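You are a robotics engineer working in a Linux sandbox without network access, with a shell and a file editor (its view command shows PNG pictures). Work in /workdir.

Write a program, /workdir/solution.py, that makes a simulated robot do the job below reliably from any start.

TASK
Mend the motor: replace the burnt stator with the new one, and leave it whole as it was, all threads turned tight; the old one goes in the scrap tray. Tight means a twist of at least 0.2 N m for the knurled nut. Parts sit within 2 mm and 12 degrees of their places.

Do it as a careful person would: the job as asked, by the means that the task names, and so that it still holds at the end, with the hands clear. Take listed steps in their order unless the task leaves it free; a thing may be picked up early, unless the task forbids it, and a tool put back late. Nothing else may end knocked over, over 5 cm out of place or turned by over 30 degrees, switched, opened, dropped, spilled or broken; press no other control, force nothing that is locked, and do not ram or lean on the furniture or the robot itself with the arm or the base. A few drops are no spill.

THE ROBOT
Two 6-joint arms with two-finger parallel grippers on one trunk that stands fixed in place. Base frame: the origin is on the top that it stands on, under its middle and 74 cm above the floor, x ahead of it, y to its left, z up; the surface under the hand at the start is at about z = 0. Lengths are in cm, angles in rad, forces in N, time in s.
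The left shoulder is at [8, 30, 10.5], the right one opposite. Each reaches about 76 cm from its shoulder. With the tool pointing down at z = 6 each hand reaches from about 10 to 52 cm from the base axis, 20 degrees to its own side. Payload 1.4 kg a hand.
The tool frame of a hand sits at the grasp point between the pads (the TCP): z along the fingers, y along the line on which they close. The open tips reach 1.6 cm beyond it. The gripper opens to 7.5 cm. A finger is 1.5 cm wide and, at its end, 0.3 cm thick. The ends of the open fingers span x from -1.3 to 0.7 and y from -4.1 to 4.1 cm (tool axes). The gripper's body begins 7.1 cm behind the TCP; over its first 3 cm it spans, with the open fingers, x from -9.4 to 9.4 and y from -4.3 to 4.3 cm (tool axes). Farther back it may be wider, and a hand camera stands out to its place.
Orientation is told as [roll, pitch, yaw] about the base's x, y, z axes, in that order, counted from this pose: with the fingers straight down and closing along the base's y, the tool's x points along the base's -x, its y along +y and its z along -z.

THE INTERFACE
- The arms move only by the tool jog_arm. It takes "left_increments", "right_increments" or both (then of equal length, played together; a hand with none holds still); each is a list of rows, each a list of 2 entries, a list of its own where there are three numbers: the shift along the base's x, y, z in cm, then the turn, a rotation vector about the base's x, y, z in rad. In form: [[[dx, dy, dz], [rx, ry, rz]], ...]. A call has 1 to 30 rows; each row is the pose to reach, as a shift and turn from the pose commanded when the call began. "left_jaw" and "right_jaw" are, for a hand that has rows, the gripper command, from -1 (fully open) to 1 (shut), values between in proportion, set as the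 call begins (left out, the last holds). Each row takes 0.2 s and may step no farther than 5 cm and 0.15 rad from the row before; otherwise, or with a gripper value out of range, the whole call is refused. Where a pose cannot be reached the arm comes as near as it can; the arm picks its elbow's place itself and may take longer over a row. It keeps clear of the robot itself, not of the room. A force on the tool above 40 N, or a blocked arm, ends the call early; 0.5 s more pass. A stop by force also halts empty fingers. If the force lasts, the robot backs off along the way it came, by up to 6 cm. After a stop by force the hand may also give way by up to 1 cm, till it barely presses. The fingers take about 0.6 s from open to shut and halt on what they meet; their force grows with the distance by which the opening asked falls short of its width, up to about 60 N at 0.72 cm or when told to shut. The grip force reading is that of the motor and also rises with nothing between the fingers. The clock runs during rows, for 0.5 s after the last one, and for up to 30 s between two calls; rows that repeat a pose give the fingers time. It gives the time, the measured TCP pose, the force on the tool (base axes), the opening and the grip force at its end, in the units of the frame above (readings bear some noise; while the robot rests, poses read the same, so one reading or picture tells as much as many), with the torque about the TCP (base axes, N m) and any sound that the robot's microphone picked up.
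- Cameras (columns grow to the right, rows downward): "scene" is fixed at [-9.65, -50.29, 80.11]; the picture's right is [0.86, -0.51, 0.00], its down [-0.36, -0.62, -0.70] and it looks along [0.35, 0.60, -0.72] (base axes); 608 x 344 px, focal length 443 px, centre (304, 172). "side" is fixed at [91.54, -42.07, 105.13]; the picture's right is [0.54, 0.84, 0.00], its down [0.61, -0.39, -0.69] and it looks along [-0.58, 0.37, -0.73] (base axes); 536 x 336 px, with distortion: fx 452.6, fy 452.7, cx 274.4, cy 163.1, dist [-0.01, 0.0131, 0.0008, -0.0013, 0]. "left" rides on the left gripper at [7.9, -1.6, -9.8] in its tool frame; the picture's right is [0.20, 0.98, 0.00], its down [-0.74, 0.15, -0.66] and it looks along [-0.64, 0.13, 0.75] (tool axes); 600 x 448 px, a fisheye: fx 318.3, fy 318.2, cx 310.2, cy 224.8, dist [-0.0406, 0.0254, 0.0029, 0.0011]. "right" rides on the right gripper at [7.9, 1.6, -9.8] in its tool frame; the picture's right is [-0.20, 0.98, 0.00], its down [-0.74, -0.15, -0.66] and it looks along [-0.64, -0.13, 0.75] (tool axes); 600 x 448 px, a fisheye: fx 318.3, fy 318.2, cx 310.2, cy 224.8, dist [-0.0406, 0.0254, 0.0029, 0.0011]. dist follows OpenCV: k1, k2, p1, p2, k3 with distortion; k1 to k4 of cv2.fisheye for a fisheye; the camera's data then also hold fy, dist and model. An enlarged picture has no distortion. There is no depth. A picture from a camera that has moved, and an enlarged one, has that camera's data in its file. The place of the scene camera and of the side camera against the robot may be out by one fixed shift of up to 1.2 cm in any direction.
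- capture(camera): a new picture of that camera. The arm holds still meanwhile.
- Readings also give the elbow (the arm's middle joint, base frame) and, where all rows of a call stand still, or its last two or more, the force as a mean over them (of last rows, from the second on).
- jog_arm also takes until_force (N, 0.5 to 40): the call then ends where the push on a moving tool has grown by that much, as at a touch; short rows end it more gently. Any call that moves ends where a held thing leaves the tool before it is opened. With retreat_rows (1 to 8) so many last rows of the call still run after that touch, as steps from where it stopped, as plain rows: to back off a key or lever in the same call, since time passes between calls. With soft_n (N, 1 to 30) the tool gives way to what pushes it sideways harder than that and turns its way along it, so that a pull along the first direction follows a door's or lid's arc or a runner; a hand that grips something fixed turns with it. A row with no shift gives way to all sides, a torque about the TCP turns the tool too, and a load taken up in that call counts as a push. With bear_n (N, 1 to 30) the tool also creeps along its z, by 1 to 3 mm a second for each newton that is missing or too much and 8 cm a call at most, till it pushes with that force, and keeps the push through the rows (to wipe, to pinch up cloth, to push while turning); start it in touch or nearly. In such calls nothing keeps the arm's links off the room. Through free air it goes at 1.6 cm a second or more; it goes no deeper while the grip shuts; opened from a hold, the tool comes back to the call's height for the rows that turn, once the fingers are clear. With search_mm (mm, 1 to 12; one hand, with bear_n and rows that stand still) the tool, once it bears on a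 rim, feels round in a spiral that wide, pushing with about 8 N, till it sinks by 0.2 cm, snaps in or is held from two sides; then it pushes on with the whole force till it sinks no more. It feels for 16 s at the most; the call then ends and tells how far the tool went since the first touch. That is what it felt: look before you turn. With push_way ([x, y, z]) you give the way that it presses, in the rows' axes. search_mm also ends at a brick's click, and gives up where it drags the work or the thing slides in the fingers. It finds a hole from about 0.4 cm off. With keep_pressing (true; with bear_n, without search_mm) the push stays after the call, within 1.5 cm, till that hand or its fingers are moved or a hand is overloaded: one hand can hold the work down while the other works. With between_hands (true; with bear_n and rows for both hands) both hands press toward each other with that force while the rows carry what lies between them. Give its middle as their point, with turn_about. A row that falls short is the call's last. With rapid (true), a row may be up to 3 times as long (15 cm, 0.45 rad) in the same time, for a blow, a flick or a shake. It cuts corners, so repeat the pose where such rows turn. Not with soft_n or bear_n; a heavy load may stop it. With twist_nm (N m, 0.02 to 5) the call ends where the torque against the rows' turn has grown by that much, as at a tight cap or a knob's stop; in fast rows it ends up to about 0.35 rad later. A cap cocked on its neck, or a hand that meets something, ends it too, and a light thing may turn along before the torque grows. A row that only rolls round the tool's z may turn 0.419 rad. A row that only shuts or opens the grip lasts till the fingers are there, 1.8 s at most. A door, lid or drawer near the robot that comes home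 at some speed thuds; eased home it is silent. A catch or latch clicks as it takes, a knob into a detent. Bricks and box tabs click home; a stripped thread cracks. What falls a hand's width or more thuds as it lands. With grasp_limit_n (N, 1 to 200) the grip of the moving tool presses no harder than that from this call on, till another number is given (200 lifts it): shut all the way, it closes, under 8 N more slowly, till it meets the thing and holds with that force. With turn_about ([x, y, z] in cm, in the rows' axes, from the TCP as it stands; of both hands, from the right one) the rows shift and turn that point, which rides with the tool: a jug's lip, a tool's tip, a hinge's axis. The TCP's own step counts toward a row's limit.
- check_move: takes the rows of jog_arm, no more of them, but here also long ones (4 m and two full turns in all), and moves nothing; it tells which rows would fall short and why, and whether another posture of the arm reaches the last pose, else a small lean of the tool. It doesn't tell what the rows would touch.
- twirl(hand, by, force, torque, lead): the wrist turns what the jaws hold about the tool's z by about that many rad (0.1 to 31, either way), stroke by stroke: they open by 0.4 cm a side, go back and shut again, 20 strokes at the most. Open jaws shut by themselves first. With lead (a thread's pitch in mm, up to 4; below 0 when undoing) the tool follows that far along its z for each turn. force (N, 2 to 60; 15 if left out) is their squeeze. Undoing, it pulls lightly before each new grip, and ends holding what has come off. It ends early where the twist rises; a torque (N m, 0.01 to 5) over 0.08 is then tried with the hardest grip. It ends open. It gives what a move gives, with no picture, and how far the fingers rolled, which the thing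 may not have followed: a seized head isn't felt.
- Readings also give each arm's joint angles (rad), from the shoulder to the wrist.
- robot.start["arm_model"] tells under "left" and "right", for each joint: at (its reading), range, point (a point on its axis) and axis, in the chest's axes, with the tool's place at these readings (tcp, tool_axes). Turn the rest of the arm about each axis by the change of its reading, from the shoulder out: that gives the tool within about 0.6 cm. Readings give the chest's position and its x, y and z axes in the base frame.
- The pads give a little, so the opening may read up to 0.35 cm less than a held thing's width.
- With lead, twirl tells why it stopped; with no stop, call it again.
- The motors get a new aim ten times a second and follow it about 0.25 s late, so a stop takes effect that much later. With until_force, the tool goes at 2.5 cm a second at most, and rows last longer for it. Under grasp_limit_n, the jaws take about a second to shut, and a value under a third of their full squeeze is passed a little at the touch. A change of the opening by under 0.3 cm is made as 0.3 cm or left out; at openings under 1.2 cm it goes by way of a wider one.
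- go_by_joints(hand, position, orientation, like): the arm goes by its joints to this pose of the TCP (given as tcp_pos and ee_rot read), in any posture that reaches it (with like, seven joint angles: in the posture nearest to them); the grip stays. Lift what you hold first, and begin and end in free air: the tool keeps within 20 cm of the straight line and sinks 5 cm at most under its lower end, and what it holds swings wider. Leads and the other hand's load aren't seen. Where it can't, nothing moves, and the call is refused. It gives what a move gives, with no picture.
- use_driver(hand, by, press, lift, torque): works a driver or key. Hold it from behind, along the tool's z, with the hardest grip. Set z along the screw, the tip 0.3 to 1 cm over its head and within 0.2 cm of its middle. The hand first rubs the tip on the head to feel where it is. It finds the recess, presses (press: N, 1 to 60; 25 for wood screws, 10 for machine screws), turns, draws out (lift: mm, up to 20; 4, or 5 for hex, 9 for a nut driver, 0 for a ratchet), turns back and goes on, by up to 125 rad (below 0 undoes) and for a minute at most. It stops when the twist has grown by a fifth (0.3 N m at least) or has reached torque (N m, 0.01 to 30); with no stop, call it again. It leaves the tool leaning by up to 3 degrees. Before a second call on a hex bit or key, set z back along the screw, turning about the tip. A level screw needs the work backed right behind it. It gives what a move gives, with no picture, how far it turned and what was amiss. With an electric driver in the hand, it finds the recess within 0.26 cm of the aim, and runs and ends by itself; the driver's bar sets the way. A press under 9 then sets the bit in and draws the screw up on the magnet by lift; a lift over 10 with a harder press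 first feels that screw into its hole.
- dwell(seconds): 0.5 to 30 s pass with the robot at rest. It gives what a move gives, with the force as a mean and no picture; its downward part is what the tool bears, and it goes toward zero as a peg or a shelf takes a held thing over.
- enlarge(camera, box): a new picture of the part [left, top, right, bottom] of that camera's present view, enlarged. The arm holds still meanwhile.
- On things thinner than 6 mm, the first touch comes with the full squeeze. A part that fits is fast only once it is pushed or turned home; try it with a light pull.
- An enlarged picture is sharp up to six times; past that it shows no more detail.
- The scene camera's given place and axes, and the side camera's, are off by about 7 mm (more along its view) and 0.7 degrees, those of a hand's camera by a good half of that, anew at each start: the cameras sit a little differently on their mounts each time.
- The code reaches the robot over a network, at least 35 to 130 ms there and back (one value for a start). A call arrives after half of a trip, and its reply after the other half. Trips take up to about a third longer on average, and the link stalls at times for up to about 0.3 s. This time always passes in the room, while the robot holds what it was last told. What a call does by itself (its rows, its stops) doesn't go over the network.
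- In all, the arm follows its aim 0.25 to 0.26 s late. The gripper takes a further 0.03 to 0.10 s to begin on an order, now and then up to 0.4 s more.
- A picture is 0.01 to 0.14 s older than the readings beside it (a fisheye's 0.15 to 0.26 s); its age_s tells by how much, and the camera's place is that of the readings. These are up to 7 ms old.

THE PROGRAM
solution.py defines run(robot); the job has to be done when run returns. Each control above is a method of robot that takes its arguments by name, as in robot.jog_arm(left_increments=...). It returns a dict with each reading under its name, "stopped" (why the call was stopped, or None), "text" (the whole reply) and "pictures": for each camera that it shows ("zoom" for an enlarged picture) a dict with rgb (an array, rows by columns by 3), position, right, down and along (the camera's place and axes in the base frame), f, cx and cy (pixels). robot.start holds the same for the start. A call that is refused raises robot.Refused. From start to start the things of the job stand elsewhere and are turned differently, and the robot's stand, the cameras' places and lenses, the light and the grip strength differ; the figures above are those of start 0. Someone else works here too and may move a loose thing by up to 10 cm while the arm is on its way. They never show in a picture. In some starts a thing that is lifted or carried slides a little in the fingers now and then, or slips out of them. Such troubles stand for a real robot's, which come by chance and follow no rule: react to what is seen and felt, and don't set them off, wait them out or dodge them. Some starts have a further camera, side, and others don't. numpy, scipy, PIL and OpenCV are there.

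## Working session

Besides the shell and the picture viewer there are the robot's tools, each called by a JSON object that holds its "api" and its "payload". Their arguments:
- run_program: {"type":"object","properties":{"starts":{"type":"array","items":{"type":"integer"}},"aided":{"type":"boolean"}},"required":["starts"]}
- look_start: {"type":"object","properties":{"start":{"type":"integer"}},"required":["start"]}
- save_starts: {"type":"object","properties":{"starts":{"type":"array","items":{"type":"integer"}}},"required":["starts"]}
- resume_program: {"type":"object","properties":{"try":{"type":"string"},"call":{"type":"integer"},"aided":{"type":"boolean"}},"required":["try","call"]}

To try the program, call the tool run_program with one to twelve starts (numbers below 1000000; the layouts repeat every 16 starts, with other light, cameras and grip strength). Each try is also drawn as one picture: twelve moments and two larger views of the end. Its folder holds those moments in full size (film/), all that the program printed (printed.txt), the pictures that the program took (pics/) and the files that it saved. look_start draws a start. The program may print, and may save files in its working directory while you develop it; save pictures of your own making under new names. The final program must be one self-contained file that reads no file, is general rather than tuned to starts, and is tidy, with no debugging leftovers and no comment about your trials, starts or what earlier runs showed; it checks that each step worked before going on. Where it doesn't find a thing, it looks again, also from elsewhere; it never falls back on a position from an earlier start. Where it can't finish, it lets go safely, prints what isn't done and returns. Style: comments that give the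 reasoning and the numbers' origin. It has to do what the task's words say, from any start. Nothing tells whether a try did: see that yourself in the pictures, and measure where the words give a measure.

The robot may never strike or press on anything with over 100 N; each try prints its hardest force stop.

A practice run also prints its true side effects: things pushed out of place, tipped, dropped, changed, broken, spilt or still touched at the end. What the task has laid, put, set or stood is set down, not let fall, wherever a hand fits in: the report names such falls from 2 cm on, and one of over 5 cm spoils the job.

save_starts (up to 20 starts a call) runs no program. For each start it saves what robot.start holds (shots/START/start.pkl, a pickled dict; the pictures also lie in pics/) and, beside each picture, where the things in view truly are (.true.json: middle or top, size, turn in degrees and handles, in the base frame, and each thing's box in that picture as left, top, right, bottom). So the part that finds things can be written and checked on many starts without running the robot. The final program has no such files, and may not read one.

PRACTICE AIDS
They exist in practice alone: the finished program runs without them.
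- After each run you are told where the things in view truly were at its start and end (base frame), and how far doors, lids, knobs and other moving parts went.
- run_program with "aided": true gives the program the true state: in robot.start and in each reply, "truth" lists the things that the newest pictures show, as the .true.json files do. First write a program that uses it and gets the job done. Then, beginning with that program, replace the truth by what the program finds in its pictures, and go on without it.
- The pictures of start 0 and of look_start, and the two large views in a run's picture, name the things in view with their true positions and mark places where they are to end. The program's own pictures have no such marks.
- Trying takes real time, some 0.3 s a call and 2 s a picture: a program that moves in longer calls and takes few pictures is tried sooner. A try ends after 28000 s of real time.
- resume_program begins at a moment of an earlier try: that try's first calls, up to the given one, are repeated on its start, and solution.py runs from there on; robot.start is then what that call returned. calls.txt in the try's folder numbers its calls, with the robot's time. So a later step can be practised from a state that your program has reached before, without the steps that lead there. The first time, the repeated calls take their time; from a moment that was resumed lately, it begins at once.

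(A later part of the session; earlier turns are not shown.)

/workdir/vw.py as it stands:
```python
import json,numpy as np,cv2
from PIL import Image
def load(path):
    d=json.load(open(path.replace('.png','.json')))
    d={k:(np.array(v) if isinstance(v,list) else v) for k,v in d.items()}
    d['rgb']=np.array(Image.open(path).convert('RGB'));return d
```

```bash
cd /workdir; cat dev/src/50_handle.py dev/src/60_job.py
```

```text
# ---- Picking up, carrying and setting down ----

# The hand is turned by so many twelfths against the part, which puts the pads on a stator's flats.
Grip = namedtuple("Grip", "hand twelfths pitch")
SQUEEZE = 35  # N; all parts are of metal


def tool_pose(part, place, grip):
    # A fingertip is 1.2 cm wide: leaning more, its lower corner would touch what the part stands on.
    lift = 0.6 * (np.sin(grip.pitch) - np.sin(PITCHES[0]))
    return place @ stance(UP * (part.grip + lift), grip.twelfths * np.pi / 6, grip.pitch)


def all_grips(hands, pitches=PITCHES):
    return [Grip(hand, k, pitch) for hand in hands for k in range(12) for pitch in pitches]


def all_ways_round(p):
    return [Pose(spin(k * np.pi / 6), p) for k in range(12)]


def jaws_for(part):
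    return min(2 * part.radius + 2, WIDE)


class Handler(Station):
    """Moves parts between the motor, the table and the tray."""

    def effort(self, part, place, grip):
        """How awkward it is to hold a part there, and straight above; infinite where it can't be done."""
        hand = grip.hand
        turn = wrap(place.yaw + grip.twelfths * np.pi / 6 - hand.bearing(place.p))
        radius = apart(place.p, hand.base)
        if abs(turn) > 1.85 or radius > 58:
            return np.inf
        slack = min(hand.slack(round(radius), z, round(turn * 8) / 8, grip.pitch)
                    for z in (round(place.p[2] + part.grip), TRAVEL))
        room = self.bench.clearance(tool_pose(part, place, grip), jaws_for(part), part) if slack > 0.05 else 0
        if room < 0.5:
            return np.inf
        return (0.25 * turn ** 2 + 3 * (grip.pitch - PITCHES[0])
                + 4 * max(0, 0.25 - slack) + 0.6 * max(0, 2.5 - room))

    def motor_grips(self, part):
        """The grips with which a part can be put in its place, with their efforts."""
        efforts = {grip: self.effort(part, part.home, grip) for grip in all_grips([self.left], PITCHES[:1])}
        return {grip: effort for grip, effort in efforts.items() if effort < np.inf}

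    def inspect(self, hand):
        """Measure how the held part sits in the fingers: as before, or else slid down or swivelled."""
        part, pads = hand.part, Pose(None, UP * 1.1)
        meant = tool_pose(part, Pose(), hand.grip).inv
        others = [pads @ Pose(rot([0, swivel, 0])) @ pads.inv @ meant @ Pose(None, -UP * slide)
                  for swivel in (0, -0.15, 0.15, -0.3, 0.3, -0.5, 0.5) for slide in np.arange(-0.4, part.height, 0.4)]
        place = hand.pose @ hand.hold
        shaft = (TIP - place.p[2]) * self.bench.on_motor(place)
        for holds, margin, spread in ([hand.hold], 0.9, 0.4), (others, 0.9 + 0.5 * part.height, 0.7):
            view = hand.picture((hand.pose @ holds[0])(UP * part.height / 2), 1.25 * part.radius + margin)
            T, agreement = part.find(view, [hand.mount @ hold for hold in holds], spread, (0.5, 0.06, 0.1),
                                     about_one(0.02, 0.01) if len(holds) == 1 else [1], shaft)
            d = hand.hold.to(hand.mount.inv @ T)  #D
            note("  inspect", part.name, agreement, d[:3], np.degrees(d[3:]), (view.pose @ T).p, truth(part))  #D
            if agreement > 0.6:
                hand.hold = hand.mount.inv @ T
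                return True
        return False

    def well_held(self, hand):
        """Whether the part sits as it was meant to. If that is not seen, it is taken to hang low."""
        part, meant = hand.part, tool_pose(hand.part, Pose(), hand.grip).inv
        if not self.inspect(hand):
            hand.hold = meant @ Pose(None, UP * (part.grip - part.height))
        off = hand.hold.to(meant)
        return np.linalg.norm(off[:3]) < 0.45 and np.linalg.norm(off[3:]) < 0.15

    def pick(self, part, grip):
        """Take a part and lift it; False if it does not stand as it was thought to."""
        hand, planned = grip.hand, part.place
        note("PICK", part.name, hand.side, grip[1:], planned.p)  #D
        self.travel(hand, tool_pose(part, planned, grip), jaws_for(part))
        # It is looked at from the travelling height, and again from just above it.
        for spread, above, within in (1.6, part.height - part.grip + 1.2, 0.25), (0.8, 0.3, 0.15):
            if self.bench.on_motor(planned):
                self.sight(hand)
            if not self.look(hand, part, spread):
                self.seek(part)
                return False
            if apart(part.place.p, planned.p) > 1.5 or abs(wrap(part.place.yaw - planned.yaw)) > 0.2:
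                return False
            goal = tool_pose(part, part.place, grip).raised(above)
            hand.follow([Pose(goal.R, np.r_[goal.p[:2], hand.pose.p[2]]), goal], step=1.5)
            hand.settle(goal, within)
        # Fingertips that rest on the bell's rim set it rattling, which shakes the collar off the
        # shaft. So they draw in for the last 3 mm, and end over the spokes, which lie deeper.
        goal = tool_pose(part, part.place, grip)
        hand.follow([goal], opening=2 * part.radius + 0.7)
        hand.settle(goal, 0.1)
        if not hand.shut(part, SQUEEZE):
            hand.open(jaws_for(part))
            return False
        hand.part, hand.grip, hand.hold, part.place = part, grip, hand.pose.inv @ part.place, None
        self.rise(hand)
        return True

    def lower(self, hand, depth, press):
        """Go down by depth, unless the arm stays behind its command by press (cm; about 12 N each)
        before. Gives how far it has stayed behind."""
        free, floor = hand.lag[2], hand.pose.p[2] - depth
        while hand.pose.p[2] > floor + 0.05 and free - hand.lag[2] < press:
            if hand.shift(-UP * np.clip(hand.pose.p[2] - floor, 0.15, 0.6 * press)):
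                break
        return free - hand.lag[2]

    def let_go(self, hand, pressed):
        """Take the push off, open, and note where the part stands."""
        part = hand.part
        hand.shift(UP * max(pressed - 0.15, 0))
        part.place = (hand.pose @ hand.hold).upright()
        hand.open(jaws_for(part) - 0.4, lift=0.4)
        hand.shift(UP * (part.height + 1.1), 1.0)

    def set_down(self, hand, place, fit_for_it):
        """Stand the held part at a place, if a last look from above finds that fit for it."""
        part = hand.part
        note("SET", part.name, hand.side, place.p)  #D
        self.travel(hand, place @ hand.hold.inv)
        view = hand.picture()
        if not fit_for_it(view, apart(GRID, place.p) < part.radius + 1.5):
            return False
        self.well_held(hand)
        # Away from the motor the arm's height is known to 5 mm; the last of the way is felt.
        goal = place @ hand.hold.inv
        hand.follow([goal.raised(2.2)], step=2.0)
        hand.follow([goal.raised(1.0)], step=0.6)
        pressed = self.lower(hand, hand.pose(UP * FINGER)[2] - place.p[2] + 0.9, 0.4)
        if hand.pose.p[2] > goal.p[2] + 0.6:
            pressed += self.lower(hand, hand.pose(UP * FINGER)[2] - place.p[2] + 0.9, 0.4)
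        note("  down", hand.pose.p[2] - goal.p[2], pressed)  #D
        if pressed < 0.35 or hand.pose.p[2] > goal.p[2] + 1.1:
            return False
        self.let_go(hand, pressed)
        if not self.look(hand, part, 1.0):
            self.seek(part)
        return True

    def park(self, hand, wanted):
        """Stand the held part on the table where it can be taken again with one of the wanted grips."""
        bench, part, grip, takers = self.bench, hand.part, hand.grip, {g.hand for g in wanted}
        # Failing that, any grip of the same hand is a step forward.
        wanted = {g: wanted.get(g, 5) for g in all_grips(takers)}

        def bare(view, cells):
            return table_marks(view)[2][cells].mean() < 0.04

        for _ in range(6):
            spots = bench.spots(part)
            # Best near the motor and in the middle of the reach, but off the strip both hands share.
            costs = sum(((apart(spots, h.base) - 30) / 14) ** 2 for h in takers | {hand})
            costs += 0.04 * apart(spots, bench.motor.p) + 0.5 * (apart(spots, self.right.base) < 48)
            # A hand gets no nearer than 14 cm to an arm's base, 10 to the robot's pole and 4 to the
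            # leaflet; beyond that, room is left for a shove of 10 cm.
            costs += sum(0.5 * np.maximum(24 - apart(spots, h.base), 0) for h in self.hands)
            costs += 0.2 * np.maximum(20 - apart(spots, [0, 0]), 0)
            costs += 0.1 * np.maximum(14 - lookup(bench.from_leaflet, spots), 0)
            least, best = np.inf, None
            for i in np.argsort(costs):
                if costs[i] >= least:
                    break
                for place in all_ways_round(spots[i]):
                    cost = costs[i] + self.effort(part, place, grip)
                    for g, then in wanted.items():
                        if cost + then < least and cost + then + self.effort(part, place, g) < least:
                            least, best = cost + then + self.effort(part, place, g), place
            if best is None:
                break
            if self.set_down(hand, best, bare):
                return
            bench.cover(best.p, 3)
        raise Trouble("there is no room for the " + part.name)

    def fetch(self, part, wanted):
        """Get a part into a hand with one of the wanted grips, by way of the table if need be."""
        for _ in range(8):
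            efforts = {g: self.effort(part, part.place, g) + wanted.get(g, 5) for g in all_grips(self.hands)}
            grip = min(efforts, key=efforts.get)
            if efforts[grip] == np.inf:
                raise Trouble("the %s lies where no hand gets at it" % part.name)
            if self.pick(part, grip):
                if grip in wanted and self.well_held(grip.hand):
                    return grip.hand
                self.park(grip.hand, wanted)
        raise Trouble("no good hold on the " + part.name)


# ---- The job ----

LEAD = 0.125 / (2 * np.pi)  # cm that the nut travels for each rad
TIGHT = 0.34  # N m: the 0.2 that is asked for, and the wrist's friction of up to 0.14


class Job(Handler):

    def persist(self, step, part):
        """Do a step until it has worked; a part that slips out is looked for and taken up again."""
        for _ in range(6):
            try:
                if step(part):
                    return
            except Slipped as slip:
                note("SLIPPED", slip)  #D
                self.recover(part)
        raise Trouble("%s does not work out for the %s" % (step.__name__.replace("_", " "), part.name))

    def recover(self, part):
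        self.busy.open(jaws_for(part))
        self.seek(part)

    def measure(self, hand):
        """Where the held part is, by fresh looks at the motor and at the part."""
        if self.sight(hand):
            self.inspect(hand)
        return hand.pose @ hand.hold

    def aim(self, hand, z):
        """Bring the held part down to the height z, centred and upright over the shaft."""
        home = hand.part.home
        for i in range(14):
            now = self.measure(hand)
            note("  aim", z, now.p - home.p * [1, 1, 0], np.degrees(now.to(home)[3:]))  #D
            # The chamfers take up 0.2 cm; the longer it takes, the more of that is used.
            if now.p[2] < z + 0.2 and apart(now.p, home.p) < 0.05 + 0.007 * i and now.lean < 0.012 + 0.001 * i:
                return
            goal = Pose(home.R, np.r_[home.p[:2], z + 0.45 * max(now.p[2] - z - 0.1, 0)])
            hand.follow([goal @ hand.hold.inv], step=0.8)

    def slip_on(self, hand):
        """Lower the held part along the shaft; tells whether it has come to rest on its seat."""
        part = hand.part
        for gate in part.gates:
            for attempt in range(4):
                self.aim(hand, gate + 0.3)
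                pressed = self.lower(hand, (hand.pose @ hand.hold).p[2] - gate + 0.6, 0.6 + 0.2 * attempt)
                note("  gate", gate, (hand.pose @ hand.hold).p[2], pressed)  #D
                if (hand.pose @ hand.hold).p[2] < gate - 0.45:
                    break
                hand.shift(UP * (pressed + 0.8))
            else:
                return False
        pressed = 0
        for _ in range(3):
            pressed += self.lower(hand, (hand.pose @ hand.hold).p[2] - part.seat + 1, 0.7)
            z = self.measure(hand).p[2]
            note("  seat", part.name, (hand.pose @ hand.hold).p - part.home.p, pressed)  #D
            if z < part.seat + 0.1:
                self.let_go(hand, pressed)
                return True
        hand.shift(UP * pressed)
        return False

    def seated(self, part):
        """Look whether a part is in its place: within 1.5 mm in height and 8 degrees in its turn."""
        hand, home = self.left, part.home
        part.place = home
        if self.busy is not hand or apart(hand.pose.p, home.p) > 2 or not (self.sight(hand) and self.look(hand, part, 1.0)):
            self.seek(part)
        note("SEATED?", part.name, part.place.p - home.p, np.degrees(wrap(part.place.yaw - home.yaw)))  #D
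        return np.linalg.norm(part.place.p - home.p) < 0.15 and abs(wrap(part.place.yaw - home.yaw)) < 0.14

    def take_off(self, part):
        if self.bench.on_motor(part.place):
            wanted = self.motor_grips(part)
            self.park(self.fetch(part, wanted), self.tray_grips() if part is self.burnt else wanted)
        return not self.bench.on_motor(part.place)

    def put_on(self, part):
        if self.bench.on_motor(part.place) and self.seated(part):
            return True
        wanted = self.motor_grips(part)
        hand = self.fetch(part, wanted)
        note("PUT ON", part.name)  #D
        self.travel(hand, part.home @ hand.hold.inv)
        if not self.slip_on(hand):
            self.park(hand, wanted)
            return False
        return self.seated(part)

    def note_turn(self, part, successor):
        """See how a part is turned on the shaft; the one that goes there later has to be turned alike."""
        if not self.look_on_shaft(part, part.home.R):
            raise Trouble("the %s is not to be seen" % part.name)
        part.home = successor.home = Pose(part.place.R, part.home.p)

    def tray_hand(self):
        return min(self.hands, key=lambda hand: apart(hand.base, self.bench.tray.p))

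    def tray_place(self, grip):
        """The best place on the tray's floor for the burnt stator in this grip, with its effort."""
        floor = [self.bench.tray([x, y, FLOOR]) for x, y in ((0, 0), (2, 0), (-2, 0), (0, 1.3), (0, -1.3))]
        return min(((0.3 * apart(p, floor[0]) + self.effort(self.burnt, place, grip), place)
                    for p in floor for place in all_ways_round(p)), key=lambda c: c[0])

    def tray_grips(self):
        """It may stand any way round in the tray, so only the hand's lean matters."""
        hand = self.tray_hand()
        efforts = {pitch: self.tray_place(Grip(hand, 0, pitch))[0] for pitch in PITCHES}
        grips = {grip: efforts[grip.pitch] for grip in all_grips([hand]) if efforts[grip.pitch] < np.inf}
        if not grips:
            raise Trouble("the scrap tray is out of reach")
        return grips

    def throw_out(self, part):
        """Stand a part in the tray, unless a look shows that it is in there."""
        def red(view, cells):
            image = overhead(view, FLOOR)
            seen = cells & (image.mean(2) > 0)
            note("  red", seen.sum(), (tint(image)[seen][:, 0] > 0.3).mean())  #D
            return seen.any() and (tint(image)[seen][:, 0] > 0.3).mean() > 0.8

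        hand = self.tray_hand()
        self.find_tray([hand])
        if self.bench.level(part.place.p) == FLOOR and not self.look(hand, part, 1.6):
            self.seek(part)
        if self.bench.level(part.place.p) != FLOOR:
            hand = self.fetch(part, self.tray_grips())
            if not self.set_down(hand, self.tray_place(hand.grip)[1], red):
                self.park(hand, self.tray_grips())
        return self.bench.level(part.place.p) == FLOOR

    def swing(self):
        """Half of the widest stroke that the wrist can make round the nut."""
        radius = round(apart(self.bench.motor.p, self.left.base))
        for half in (1.625, 1.5, 1.25, 1.0):
            if all(self.left.slack(radius, z, s * half, PITCHES[0]) > 0.06 for s in (-1, 1) for z in (9, TRAVEL)):
                return half
        return 0.75

    def turn_nut(self, angle, **options):
        """Swing the hand round the shaft, following the thread."""
        hand, axis = self.left, Pose(None, self.bench.motor.p)
        return hand.follow([axis @ Pose(spin(a), UP * LEAD * a) @ axis.inv @ hand.pose
                            for a in np.linspace(0, angle, int(abs(angle) / 0.135) + 2)[1:]], **options)

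    def grip_nut(self, end):
        """Shut the fingers on the nut, with the hand at one end (1 or -1) of its stroke."""
        hand, nut, motor = self.left, self.nut, self.bench.motor
        yaw = hand.bearing(motor.p) + end * self.swing()
        goal = stance(motor(UP * (nut.place.p[2] + nut.grip)), yaw)
        if apart(hand.pose(UP * FINGER), motor.p) > 0.8 or self.busy is not hand:
            self.travel(hand, goal, jaws_for(nut))
        else:
            back = wrap(yaw - hand.bearing(motor.p)) - wrap(hand.pose.yaw - hand.bearing(motor.p))
            tips = motor(UP * hand.pose(UP * FINGER)[2])
            hand.follow([stance(tips, yaw - a) for a in np.linspace(back, 0, int(abs(back) / 0.135) + 2)[1:]])
        self.sight(hand)
        if not self.look(hand, nut, 0.8):
            return False
        goal = stance(motor(UP * (nut.place.p[2] + nut.grip)), yaw)
        hand.settle(goal, 0.12)
        # At 45 N the fingers slide on the nut at about 0.4 N m, which spares the thread.
        return hand.shut(nut, 45)

    def nut_comes_away(self):
        """Pull lightly: on its thread the nut gives under 1 mm, a free one comes along."""
        hand = self.left
        z = hand.pose.p[2]
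        hand.shift(UP * 0.8, 0.3)
        if 0.15 < hand.pose.p[2] - z < 0.45:
            hand.shift(UP * 0.4, 0.3)
            hand.shift(-UP * 0.4 * (hand.pose.p[2] - z < 0.45))
        note("  pull", hand.pose.p[2] - z)  #D
        if hand.pose.p[2] - z > 0.45:
            return True
        hand.shift(-UP * 0.8, 0.3)
        return False

    def unscrew(self, nut):
        hand = self.left
        # It takes about six turns.
        for _ in range(int(45 / self.swing())):
            if not self.bench.on_motor(nut.place):
                return True
            if not self.grip_nut(-1):
                self.recover(nut)
                continue
            hold = hand.pose.inv @ Pose(spin(hand.pose.yaw), nut.place.p)
            self.turn_nut(2 * self.swing())
            # The thread ends 0.5 mm under the tip.
            if nut.place.p[2] > TIP - 0.5 and self.nut_comes_away():
                hand.part, hand.grip, hand.hold, nut.place = nut, Grip(hand, 0, PITCHES[0]), hold, None
                self.rise(hand)
                self.park(hand, {hand.grip: 0})
                return True
            hand.open(jaws_for(nut))
        return False

    def start_nut(self, nut):
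        """Set the nut on the shaft's tip and turn it until the thread holds it."""
        wanted = {Grip(self.left, 0, PITCHES[0]): 0}
        hand = self.fetch(nut, wanted)
        nut.home = Pose(spin(hand.bearing(nut.home.p) + self.swing()), nut.home.p)
        note("START NUT")  #D
        for _ in range(3):
            self.travel(hand, nut.home @ hand.hold.inv)
            self.aim(hand, TIP + 0.3)
            pressed = self.lower(hand, 1.2, 0.4)
            note("  rests", self.measure(hand).p, pressed)  #D
            self.turn_nut(-2 * self.swing(), twist_nm=TIGHT)
            hand.shift(UP * pressed)
            if not self.nut_comes_away():
                nut.place = Pose(None, self.bench.motor(UP * TIP))
                hand.open(jaws_for(nut))
                return True
        self.park(hand, wanted)
        return False

    def strain(self):
        """Turn on in small steps with the hardest grip, and give the greatest twist that is met.
        On its seat the nut's twist grows by 0.04 N m a step; it is taken to twice what is asked for."""
        hand, twists = self.left, [0.0]
        hand.shut(self.nut, 60)
        while (twists[-1] < TIGHT + 0.12 and len(twists) < 14
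               and wrap(hand.pose.yaw - hand.bearing(self.bench.motor.p)) > -self.swing()):
            self.turn_nut(-0.04)
            twists.append(hand.twist())
        note("STRAIN", twists)  #D
        return max(twists)

    def screw_on(self, nut):
        if not self.bench.on_motor(nut.place) and not self.start_nut(nut):
            return False
        for stroke in range(int(45 / self.swing())):
            if not self.grip_nut(1):
                self.recover(nut)
                return False
            over = nut.place.p[2] - nut.seat
            # When it looks seated, half of the wrist's range is kept for the tightening.
            last = over < 0.03
            stopped = self.turn_nut(-self.swing() * (1 if last else 2), twist_nm=0.25)
            twist = self.strain() if stopped or last else 0
            note("TWIST", bool(stopped), twist, over)  #D
            self.left.open(jaws_for(nut))
            if twist > TIGHT + 0.04 and over < 0.2:
                return self.seated(nut)
            # Stiff far above its seat, or not sinking: it sits askew and has to come off again.
            if over > 0.2 and twist > TIGHT or over > 0.6 and stroke * self.swing() > 9:
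                self.unscrew(nut)
                return False
        return False

    def steps(self):
        """What has to be done, in its order."""
        nut, collar, bell, spacer, burnt, new = self.bench.parts
        yield "find the things", self.get_bearings
        yield "unscrew the nut", partial(self.persist, self.unscrew, nut)
        for part, successor in (collar, None), (bell, bell), (spacer, None), (burnt, new):
            if successor:
                yield "see how the %s is turned" % part.name, partial(self.note_turn, part, successor)
            yield "take off the " + part.name, partial(self.persist, self.take_off, part)
        yield "put the burnt stator in the tray", partial(self.persist, self.throw_out, burnt)
        for part in new, spacer, bell, collar:
            yield "put on the " + part.name, partial(self.persist, self.put_on, part)
        yield "screw the nut on tight", partial(self.persist, self.screw_on, nut)
        yield "see that the burnt stator is still in the tray", partial(self.persist, self.throw_out, burnt)

    def stand_back(self):
        """Put down what is still held, and take the hands away."""
        hand = self.busy
        if hand and hand.part:
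            self.park(hand, {hand.grip: 0})
        elif hand:
            hand.open(max(hand.opening, 5))
        self.rest()


def run(robot):
    robot = Spy(robot)  #D
    job = Job(robot)
    steps = list(job.steps())
    steps = dev_steps(job, steps)  #D
    try:
        while steps:
            note("STEP", steps[0][0])  #D
            steps[0][1]()
            steps.pop(0)
            dev_save(job, len(steps))  #D
    except Exception as trouble:  # whatever has stopped the work, the hands still have to let go
        note(__import__("traceback").format_exc())  #D
        print("Stopped: %s. Not done: %s." % (trouble, "; ".join(name for name, _ in steps)))
    try:
        job.stand_back()
    except (Trouble, robot.Refused) as trouble:
        print("The hands are not clear: %s." % trouble)
```

```bash
cd /workdir; cat dev/build.py dev/dbg2.py dev/sm.sh dev/lg.sh dev/pv.py dev/lib.py; ls runs | tail -30
```

```text
"""build.py dev [run_dir left] | final"""
import sys,glob,re,base64,py_compile
src=''.join(open(f).read() for f in sorted(glob.glob('/workdir/dev/src/*.py')))
if sys.argv[1]=='final':
    src=''.join(l for l in src.splitlines(True) if not l.rstrip().endswith('#D'))
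else:
    src+=open('/workdir/dev/dbg2.py').read()
    if len(sys.argv)>2:
        import zlib,pickle
        blob=open(f'/workdir/runs/{sys.argv[2]}/state{sys.argv[3]}.pk','rb').read()
        src+=f'\nRESUME=({int(sys.argv[3])},{base64.b85encode(blob)!r})\n'
        print('resume at call',pickle.loads(zlib.decompress(blob))['calls'])
open('/workdir/solution.py','w').write(src);py_compile.compile('/workdir/solution.py',doraise=True);print(len(src.splitlines()),'lines')


import pickle as _pk, time as _time, os as _os
np.set_printoptions(suppress=True,linewidth=200,precision=2)
_S={'truth':[],'calls':0,'clock':0,'pic':0}
def note(*a):
    with open('log.txt','a') as f: print(f"[{_S['calls']} {_S['clock']:.0f}s]",*[f'{x:.2f}' if isinstance(x,float) else x for x in a],file=f)
def truth(part):
    name=getattr(part,'name',part)
    for t in _S['truth']:
        if name in t['name'] and 'centre' in t: return f"| true {t['centre'][:2]} z{t['centre'][2]-getattr(part,'height',0)/2:.2f} y{t['yaw']} t{t['tilt']}"
    return ''
def jog_note(h,rows,o):
    r=h.reply;s=h.side;P=h.pose
    extra=[(k,v) for k,v in r.items() if not k.startswith(('left','right','chest','stopped')) and k not in('clock','stopped','text','pictures','truth')]
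    note('      jog',s[0],len(rows),np.array(rows[-1][:3]),'tips',P(UP*FINGER),'yaw',round(np.degrees(P.yaw)),'lag',h.lag,'F',r[s+'_force'],'T',r[s+'_wrist_torque'],'o',r[s+'_opening'],r['stopped'] or '',extra or '')
class Spy:
    def __init__(self,robot):
        self.robot=robot;self.start=robot.start;self.Refused=robot.Refused
        if RESUME: self.start=_blob()['start']
        s=self.start;_S['start']={k:v for k,v in s.items() if k not in('pictures','truth','text')}
        _S['start']['pictures']={c:dict(s['pictures'][c],rgb=np.zeros_like(s['pictures'][c]['rgb'])) for c in('left','right')}
    def __getattr__(self,name):
        def call(**k):
            r=getattr(self.robot,name)(**k);_S['calls']+=1;_S['clock']=r.get('clock',_S['clock'])
            if r.get('pictures'): _S['truth']=r.get('truth',[])
            return r
        return call
def _state(job):
    H=[{k:(v if k!='part' else v and v.name) for k,v in vars(h).items() if k in('mount','told','error','lag','hold','part','points','axes','at','limits','home','base')} for h in job.hands]
    b=job.bench;pose=lambda P:P and (P.R,P.p)
    for h in H:
        for k in('mount','told','hold','home'): h[k]=pose(h[k])
    return dict(H=H,busy=job.busy and job.busy.side,parts=[(pose(p.place),pose(p.home)) for p in b.parts],motor=pose(b.motor),tray=pose(b.tray),calls=_S['calls'],
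        maps={k:getattr(b,k).astype(np.float16 if k in('free','from_leaflet') else bool) for k in('bare','white','free','from_leaflet')},start=_S['start'])
def dev_save(job,left):
    import zlib
    open(f'state{left}.pk','wb').write(zlib.compress(_pk.dumps(_state(job))));note('SAVED',left)
RESUME=None
def _blob():
    import zlib,base64
    return _pk.loads(zlib.decompress(base64.b85decode(RESUME[1])))
def _record(cls):
    inner=cls.find
    def find(self,view,guesses,*a,**k):
        out=inner(self,view,guesses,*a,**k)
        if (type(self) is Stator)==(cls is Stator):
            with open('finds.pk','ab') as f: _pk.dump(dict(call=_S['calls'],name=self.name,guesses=[(g.R,g.p) for g in guesses],a=a,k=k,T=(out[0].R,out[0].p),agreement=out[1],pose=(view.pose.R,view.pose.p),truth=truth(self)),f)
        return out
    cls.find=find
_record(Part);_record(Stator)
def dev_steps(job,steps):
    if not RESUME: return steps
    left=RESUME[0];s=_blob();pose=lambda t:t and Pose(*t);b=job.bench
    for h,d in zip(job.hands,s['H']):
        for k,v in d.items(): setattr(h,k,pose(v) if k in('mount','told','hold','home') else v)
    job.busy={'left':job.left,'right':job.right}.get(s['busy']);b.motor,b.tray=pose(s['motor']),pose(s['tray'])
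    for p,(a,c) in zip(b.parts,s['parts']): p.place,p.home=pose(a),pose(c)
    for k,v in s['maps'].items(): setattr(b,k,v.astype(np.float32) if v.dtype!=bool else v)
    _S['calls']=s['calls']
    r=job.left.robot.dwell(seconds=0.5)
    for h in job.hands: h.take(r)
    return steps[len(steps)-left:]


#!/bin/bash
# sm.sh RUN : short summary of each start
for d in /workdir/runs/$1_start*; do echo "== $(basename $d) $(cat $d/printed.txt | cut -c1-150)"; grep -E "SLIPPED|SEEK|FAILED|STRAIN|heard|Error" $d/log.txt | sed 's/  */ /g; s/\[("left joints.*heard/heard/' | grep -v "^\[2[0-9] .*SEEK new" | cut -c1-130; done
#!/bin/bash
# lg.sh run 'from-pattern' nlines [exclude]
sed -n "/$2/,\$p" /workdir/runs/$1/log.txt | grep -v -E "${4:-      jog|SAVED}" | sed 's/  */ /g; s/\[("left joints.*//; s/\[ /[/g' | cut -c1-${5:-170} | head -${3:-30}
"""pv.py cols scale run:call ..."""
import sys;sys.path.insert(0,'/workdir/dev');sys.path.insert(1,'/workdir')
from vw import *
cols,scale=int(sys.argv[1]),float(sys.argv[2]);ims=[]
for a in sys.argv[3:]:
    r,cs=a.split(':')
    for c in cs.split(','):
        im=np.array(Image.open(picpath(r,int(c))).convert('RGB'));im=cv2.resize(im,None,fx=scale,fy=scale,interpolation=cv2.INTER_AREA)
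        cv2.putText(im,r+':'+c,(3,12),0,0.4,(255,255,0));ims.append(im)
save(ims,cols=cols)
from vw import *
import pickle,glob,time,re
exec(''.join(open(f).read() for f in sorted(glob.glob('/workdir/dev/src/[1-3]*.py'))))
np.set_printoptions(suppress=True,linewidth=200,precision=2)
def tool(r,s): return Pose(Rotation.from_euler('xyz',r[s+'_ee_rot']).as_matrix()@DOWN,r[s+'_tcp_pos'])
def tr(r,name):
    return next((t for t in r.get('truth',[]) if name in t['name']),None)

def note(*a): pass
PARTS={p.name:p for p in make_parts()}
def finds(run):
    out=[]
    with open(f'/workdir/runs/{run}/finds.pk','rb') as f:
        while True:
            try: d=pickle.load(f)
            except EOFError: break
            d['run']=run;d['guesses']=[Pose(*g) for g in d['guesses']];d['T']=Pose(*d['T']);d['pose']=Pose(*d['pose']);out.append(d)
    return out
def view_of(d):
    v=View(load(picpath(d['run'],d['call'])));v.pose=d['pose'];return v
def overlay(d,T=None,size=420,v=None):
    v=v or view_of(d);p=PARTS[d['name']];T=T or d['T']
    o=(p.keyed_outline if hasattr(p,'keyed_outline') else p.outline)
    uv=np.vstack([e.project(v,T)[0] for e in o(T.inv.p)]);c=v.pix(T(UP*p.height/2));h=max(np.abs(uv-c).max()*1.35,40);S=size/(2*h)
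    M=np.array([[S,0,-S*(c[0]-h)],[0,S,-S*(c[1]-h)]]);im=cv2.warpAffine(v.rgb.astype(np.uint8),M,(size,size),flags=cv2.INTER_CUBIC)
    for u in uv@M[:,:2].T+M[:,2]: cv2.circle(im,tuple(int(x*16) for x in u),14,(0,255,255),-1,cv2.LINE_AA,4)
    cv2.putText(im,f"{d['run'][4:]}:{d['call']} {d['agreement']:.2f}",(3,12),0,0.4,(255,255,0));return im
016_start218
016_start219
017_start208
018_start208
019_start208
020_start0
021_start208
021_start217
021_start220
021_start221
021_start222
021_start223
021_start224
021_start225
021_start226
021_start227
021_start228
021_start229
022_start209
022_start216
022_start224
022_start225
022_start230
022_start231
022_start232
022_start233
022_start234
022_start235
022_start236
022_start237
```

```bash
cd /workdir/dev; python3 pv.py 3 0.7 022_start216:229,241,243; ./lg.sh 022_start216 'STEP take off the bell' 90 'SAVED' 150
```

```text
[193 303s] STEP take off the bell
[193 303s] PICK bell left (4, 0.17) [26.48 8.51 4.03]
[194 305s] jog l 5 [0.19 -0.36 -0.22] tips [26.66 8.49 12.41] yaw -59 lag [0.03 -0.25 0.13] F [-2.4, 2.3, -2.6] T [-0.01, -0.02, 0.01] o 7.49 
[195 305s] sight 0.78 [0.02 0.01 0.01] [0.06 -0.03 0.12]
[196 305s] look bell 0.99 [26.49 8.51 4.05] [-179.92 0.26] | true [26.0, 8.0] z4.05 y-90.0 t0
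[197 307s] jog l 3 [-0.13 0.03 -2.87] tips [26.72 8.36 9.86] yaw -60 lag [-0.15 -0.09 -0.17] F [1.0, -1.5, 1.7] T [0.07, 0.02, 0.07] o 7.49 
[198 308s] jog l 1 [-0.22 0.15 -0.31] tips [26.49 8.52 9.41] yaw -60 lag [-0.15 -0.09 -0.04] F [0.6, -1.2, 0.8] T [0.06, 0.02, 0.07] o 7.49 
[199 308s] sight 0.78 [-0.01 -0. -0. ] [-0.09 -0.2 -0.07]
[200 308s] look bell 0.96 [26.48 8.5 4.09] [-179.52 0.46] | true [26.0, 8.0] z4.05 y-90.0 t0
[201 309s] jog l 4 [0.06 0.01 -4.33] tips [26.55 8.42 5.33] yaw -60 lag [-0.16 -0. -0.29] F [2.3, -2.7, 1.3] T [0.1, 0.02, 0.05] o 7.49 
[202 310s] jog l 1 [-0.07 0.07 -0.23] tips [26.39 8.56 5.04] yaw -60 lag [-0.07 -0.06 -0.23] F [-0.5, -0.8, 0.8] T [0.05, 0.03, -0.01] o 7.49 
[203 311s] jog l 1 [0.08 -0.06 -0.25] tips [26.45 8.44 4.79] yaw -60 lag [-0.05 0.01 -0.23] F [-0.1, 1.1, 1.5] T [0.0, 0.04, -0.03] o 6.50 
[204 313s] jog l 2 [0. 0. 0.] tips [26.45 8.44 4.78] yaw -60 lag [-0.05 0.01 -0.22] F [-0.5, -0.3, 2.7] T [0.05, -0.08, -0.04] o 5.76 
[205 317s] jog l 14 [0. -0. 8.27] tips [26.47 8.59 12.11] yaw -59 lag [-0.05 0.01 -0.22] F [-1.4, 0.6, -0.2] T [-0.01, 0.0, 0.01] o 2.95 stopped in ro
[205 317s] SLIPPED bell slipped out of the fingers
[206 318s] jog l 2 [0. 0. 0.] tips [26.44 8.56 12.12] yaw -60 lag [-0.02 0.04 -0.23] F [0.2, -0.5, -0.4] T [-0.03, 0.01, -0.01] o 7.49 
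[206 318s] SEEK bell [26.49 8.66 11.42]
[208 320s] jog l 5 [0.04 -0.01 0.29] tips [26.49 8.38 12.27] yaw -47 lag [0.03 0.22 -0.1 ] F [1.2, -3.8, 0.9] T [0.03, 0.05, -0.04] o 7.49 
[209 320s] sight 0.81 [-0.12 -0.12 -0.05] [0.04 0.18 -0.24]
[210 320s] look bell 0.95 [26.48 8.54 4.01] [-178.56 0.41] | true [26.0, 8.0] z4.05 y-89.0 t0
[210 320s] PICK bell left (4, 0.17) [26.48 8.54 4.01]
[211 322s] jog l 5 [0.21 0.36 0.17] tips [26.65 8.74 12.43] yaw -58 lag [-0.04 0.06 -0.14] F [2.2, -2.5, 1.5] T [0.03, 0.0, 0.05] o 7.49 
[212 322s] sight 0.78 [0.07 0.13 0.04] [-0.07 -0.04 0.19]
[213 322s] look bell 0.96 [26.49 8.55 4.01] [-178.99 0.38] | true [26.0, 8.0] z4.05 y-89.0 t0
[214 324s] jog l 3 [-0.15 -0.28 -2.97] tips [26.5 8.68 9.67] yaw -59 lag [0.01 -0.04 -0.31] F [2.8, -2.7, 2.0] T [0.08, 0.03, 0.02] o 7.49 
[215 324s] sight 0.80 [0.04 0.1 0.04] [0.03 -0.02 0.06]
[216 324s] look bell 0.96 [26.46 8.59 4.02] [-178.77 0.38] | true [26.0, 8.0] z4.05 y-89.0 t0
[217 326s] jog l 5 [-0.02 -0.16 -4.63] tips [26.55 8.56 5.33] yaw -59 lag [-0.02 0. -0.56] F [1.6, -0.8, 0.9] T [0.05, 0.06, 0.01] o 7.49 
[218 327s] jog l 1 [-0.09 0.02 -0.31] tips [26.5 8.6 4.86] yaw -59 lag [-0.07 0. -0.4 ] F [-0.4, 1.5, 0.4] T [0.02, -0.01, -0.02] o 7.49 
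[219 327s] jog l 1 [-0.05 -0. 0.16] tips [26.49 8.62 4.87] yaw -59 lag [-0.1 -0.02 -0.26] F [-0.4, 0.4, -0.4] T [-0.02, -0.04, 0.02] o 7.49 
[220 328s] jog l 1 [-0.04 -0.02 0.15] tips [26.49 8.62 4.87] yaw -59 lag [-0.14 -0.04 -0.11] F [1.6, -1.0, 0.6] T [0.02, 0.01, 0.01] o 7.49 
[221 329s] jog l 1 [-0.04 -0.02 0.15] tips [26.35 8.65 4.9 ] yaw -59 lag [-0.04 -0.09 0.01] F [-0.6, -0.4, -1.0] T [-0.07, -0.03, -0.02] o 7.49 
[222 330s] jog l 1 [0.1 -0.05 -0.18] tips [26.45 8.52 4.81] yaw -59 lag [-0.02 -0.03 -0.09] F [1.2, -0.8, -0.1] T [0.01, 0.0, -0.02] o 6.50 
[223 331s] jog l 1 [0.01 0.07 -0.09] tips [26.47 8.56 4.77] yaw -59 lag [-0.03 0. -0.14] F [2.0, -1.3, 0.9] T [-0.01, 0.05, 0.0] o 6.50 
[224 332s] jog l 2 [0. 0. 0.] tips [26.44 8.56 4.77] yaw -59 lag [0. 0. -0.14] F [0.6, 0.5, 0.0] T [-0.02, -0.01, 0.03] o 5.76 
[225 336s] jog l 14 [-0. -0. 8.35] tips [26.34 8.78 12.55] yaw -59 lag [0.08 -0.19 0.42] F [-0.3, 1.0, -3.0] T [-0.04, -0.04, -0.01] o 5.76 
[226 337s] jog l 1 [0.08 -0.19 0.56] tips [26.43 8.53 13.04] yaw -59 lag [0.08 -0.15 0.5 ] F [3.2, -2.3, -1.4] T [0.04, 0.07, -0.01] o 5.76 
[227 337s] inspect bell 0.95 [-0.03 -0.03 -0.06] [-0.36 -0.21 -0.99] [26.37 8.5 12.34] | true [26.0, 7.9] z12.25 y-89.0 t0
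[227 337s] SET bell left [30. 40. 0.]
[228 341s] jog l 19 [3.47 31.25 -8.64] tips [30.01 39.88 4.87] yaw 29 lag [0.15 0.01 0.03] F [3.0, 1.0, -0.5] T [0.03, 0.08, -0.01] o 5.76 
[230 341s] inspect bell 0.94 [0. -0. -0.] [0.13 0.03 0.63] [30.01 39.91 4.17] | true [30.1, 40.3] z4.25 y-1.0 t1
[231 342s] jog l 1 [0.01 0.12 -1.97] tips [30. 39.9 3.35] yaw 30 lag [0.16 0.1 -0.42] F [-0.4, -0.5, -0.3] T [0.05, 0.12, -0.03] o 5.76 
[232 344s] jog l 3 [0.01 0.11 -1.66] tips [30.24 40.15 1.93] yaw 30 lag [-0.06 -0.03 -0.65] F [-0.7, -1.0, 3.2] T [0.08, 0.07, 0.02] o 5.78 
[233 345s] jog l 1 [-0. -0. -0.24] tips [30.25 40.15 1.92] yaw 30 lag [-0.06 -0.03 -0.88] F [1.4, -0.5, 4.4] T [0.11, 0.08, 0.05] o 5.78 
[234 346s] jog l 1 [-0. -0. -0.24] tips [30.25 40.15 1.91] yaw 30 lag [-0.06 -0.03 -1.11] F [1.1, -0.2, 7.8] T [0.09, 0.12, 0.04] o 5.78 
[235 347s] jog l 1 [-0. -0. -0.24] tips [30.26 40.16 1.9 ] yaw 30 lag [-0.07 -0.04 -1.34] F [2.5, 0.2, 9.4] T [0.16, 0.13, 0.0] o 5.78 
[236 347s] jog l 1 [-0. -0. -0.24] tips [30.26 40.16 1.89] yaw 30 lag [-0.07 -0.04 -1.57] F [2.6, -0.2, 12.0] T [0.25, 0.21, 0.01] o 5.78 
[236 347s] down 1.20 0.92
[236 347s] SET bell left [26. 48. 0.]
[237 349s] jog l 5 [0. -0. 2.55] tips [29.67 39.89 2.56] yaw 30 lag [0.47 0.21 0.31] F [-0.9, -1.3, -3.4] T [0.01, -0.05, 0.0] o 5.78 
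[238 351s] jog l 4 [0.54 0.25 1.88] tips [30.22 40.11 4.15] yaw 30 lag [0.5 0.25 0.6 ] F [-0.5, -0.2, -5.1] T [0.01, -0.03, -0.01] o 5.64 
[239 353s] jog l 9 [-4.23 7.91 0.26] tips [26.18 48.05 4.89] yaw 30 lag [0.34 0.22 0.12] F [-1.6, -1.9, -2.9] T [0.03, 0.03, 0.03] o 5.64 
[240 354s] jog l 1 [-0.16 -0.03 -0.48] tips [26.11 48.04 4.44] yaw 30 lag [0.24 0.17 0.08] F [-2.0, -2.6, -3.0] T [0.07, 0.02, 0.05] o 5.64 
[241 354s] SET bell left [20. 54. 0.]
[242 356s] jog l 8 [-6.04 5.85 -0.03] tips [20.08 53.68 4.36] yaw 59 lag [0.17 0.48 0.13] F [-1.1, -1.2, -2.4] T [0.01, 0.02, -0.02] o 5.64 
[243 356s] SET bell left [36. 46. 0.]
[244 360s] jog l 11 [15.9 -7.68 0.03] tips [35.95 46.23 4.33] yaw 30 lag [0.24 0.16 0.19] F [-4.0, -3.0, -3.4] T [0.0, -0.04, -0.04] o 5.64 
[245 360s] SET bell left [10. 56. 0.]
[246 363s] jog l 15 [-25.81 9.59 0.07] tips [10.13 56.14 4.49] yaw 90 lag [0.1 -0.02 0.1 ] F [0.5, 3.2, -1.1] T [0.0, 0.03, -0.05] o 5.64 
[247 363s] SET bell left [0. 56. 0.]
[248 366s] jog l 10 [-10.14 -0.27 -0.07] tips [0.3 55.54 4.56] yaw 90 lag [-0.15 0.36 -0.05] F [1.6, -2.4, -0.8] T [0.04, 0.07, 0.03] o 5.64 
[249 367s] jog l 1 [-0.28 0.47 -0.16] tips [0.24 55.61 4.59] yaw 90 lag [-0.37 0.74 -0.23] F [1.0, -2.8, -1.3] T [0.02, 0.03, 0.03] o 5.64 
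[250 367s] Traceback (most recent call last):
 File "solution.py", line 1641, in run
 steps[0][1]()
 ~~~~~~~~~~~^^
 File "solution.py", line 1365, in persist
 if step(part):
 ~~~~^^^^^^
 File "solution.py", line 1430, in take_off
 self.park(self.fetch(part, wanted), self.tray_grips() if part is self.burnt else wanted)
 ~~~~~~~~~^^^^^^^^^^^^^^^^^^^^^^^^^^^^^^^^^^^^^^^^^^^^^^^^^^^^^^^^^^^^^^^^^^^^^^^^^^^^^^^
 File "solution.py", line 1337, in park
 raise Trouble("there is no room for the " + part.name)
<run_path>.Trouble: there is no room for the bell

[250 367s] SET bell left [32. 54. 0.]
[251 371s] jog l 17 [31.69 -1.53 -0.18] tips [31.16 54.35 4.12] yaw 29 lag [0.51 0.32 0.06] F [-1.8, -2.8, -2.2] T [-0.01, -0.03, 0.0] o 5.64 
[252 372s] jog l 1 [0.85 -0.32 0.28] tips [31.94 54.25 4.42] yaw 30 lag [0.57 0.08 0.04] F [-2.8, -1.7, -2.5] T [0.09, -0.02, -0.05] o 5.64 
[253 372s] SET bell left [14. 6. 0.]
[254 379s] jog l 30 [-17.75 -48.07 8.61] tips [14.53 5.93 12.98] yaw -60 lag [0.03 0.12 0.09] F [1.7, -1.0, -1.2] T [0.0, 0.04, -0.06] o 5.64 
[255 380s] jog l 2 [0. 0. 0.] tips [14.53 5.94 12.97] yaw -60 lag [0.03 0.11 0.1 ] F [1.0, -2.0, 0.4] T [-0.02, -0.02, -0.01] o 5.64 
[256 381s] jog l 1 [-0.53 0.06 0.09] tips [14.1 5.92 13.07] yaw -60 lag [-0.07 0.19 0.09] F [2.4, -3.4, -0.9] T [0.01, 0.0, -0.07] o 5.64 
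[258 381s] inspect bell 0.00 [0.13 0. -0.31] [4.49 -0.04 25.89] [13.92 6.07 12.66] | true [12.8, 5.7] z8.95 y-84.0 t2
[259 381s] inspect bell 0.42 [1.05 0.11 2.99] [-0.55 -9.56 -1.08] [13.83 6.42 9.25] | true [12.8, 5.7] z8.95 y-84.0 t2
[260 383s] jog l 4 [-0.02 0.09 -6.57] tips [13.95 6.24 6.7 ] yaw -60 lag [0.07 -0.05 -0.11] F [0.2, -1.4, 0.5] T [0.04, 0.02, 0.0] o 5.64 
[261 384s] jog l 3 [0.04 -0.25 -1.4 ] tips [14.05 6.07 5.42] yaw -60 lag [0.02 -0.13 -0.23] F [0.5, 0.2, 0.5] T [0.03, 0.01, -0.04] o 5.64 
[262 385s] jog l 1 [-0. -0. -0.24] tips [14. 6.15 5.19] yaw -60 lag [0.07 -0.2 -0.24] F [0.5, -0.5, -0.2] T [0.06, 0.06, -0.01] o 5.64 
[263 386s] jog l 1 [-0. -0. -0.24] tips [14.07 6.04 4.99] yaw -60 lag [-0. -0.1 -0.28] F [0.1, -1.1, -0.7] T [0.04, 0.06, 0.0] o 5.64 
[264 387s] jog l 1 [-0. -0. -0.24] tips [14.06 5.96 4.77] yaw -60 lag [0.01 -0.02 -0.3 ] F [1.0, -3.7, 0.4] T [0.01, 0.01, -0.03] o 5.64 
```

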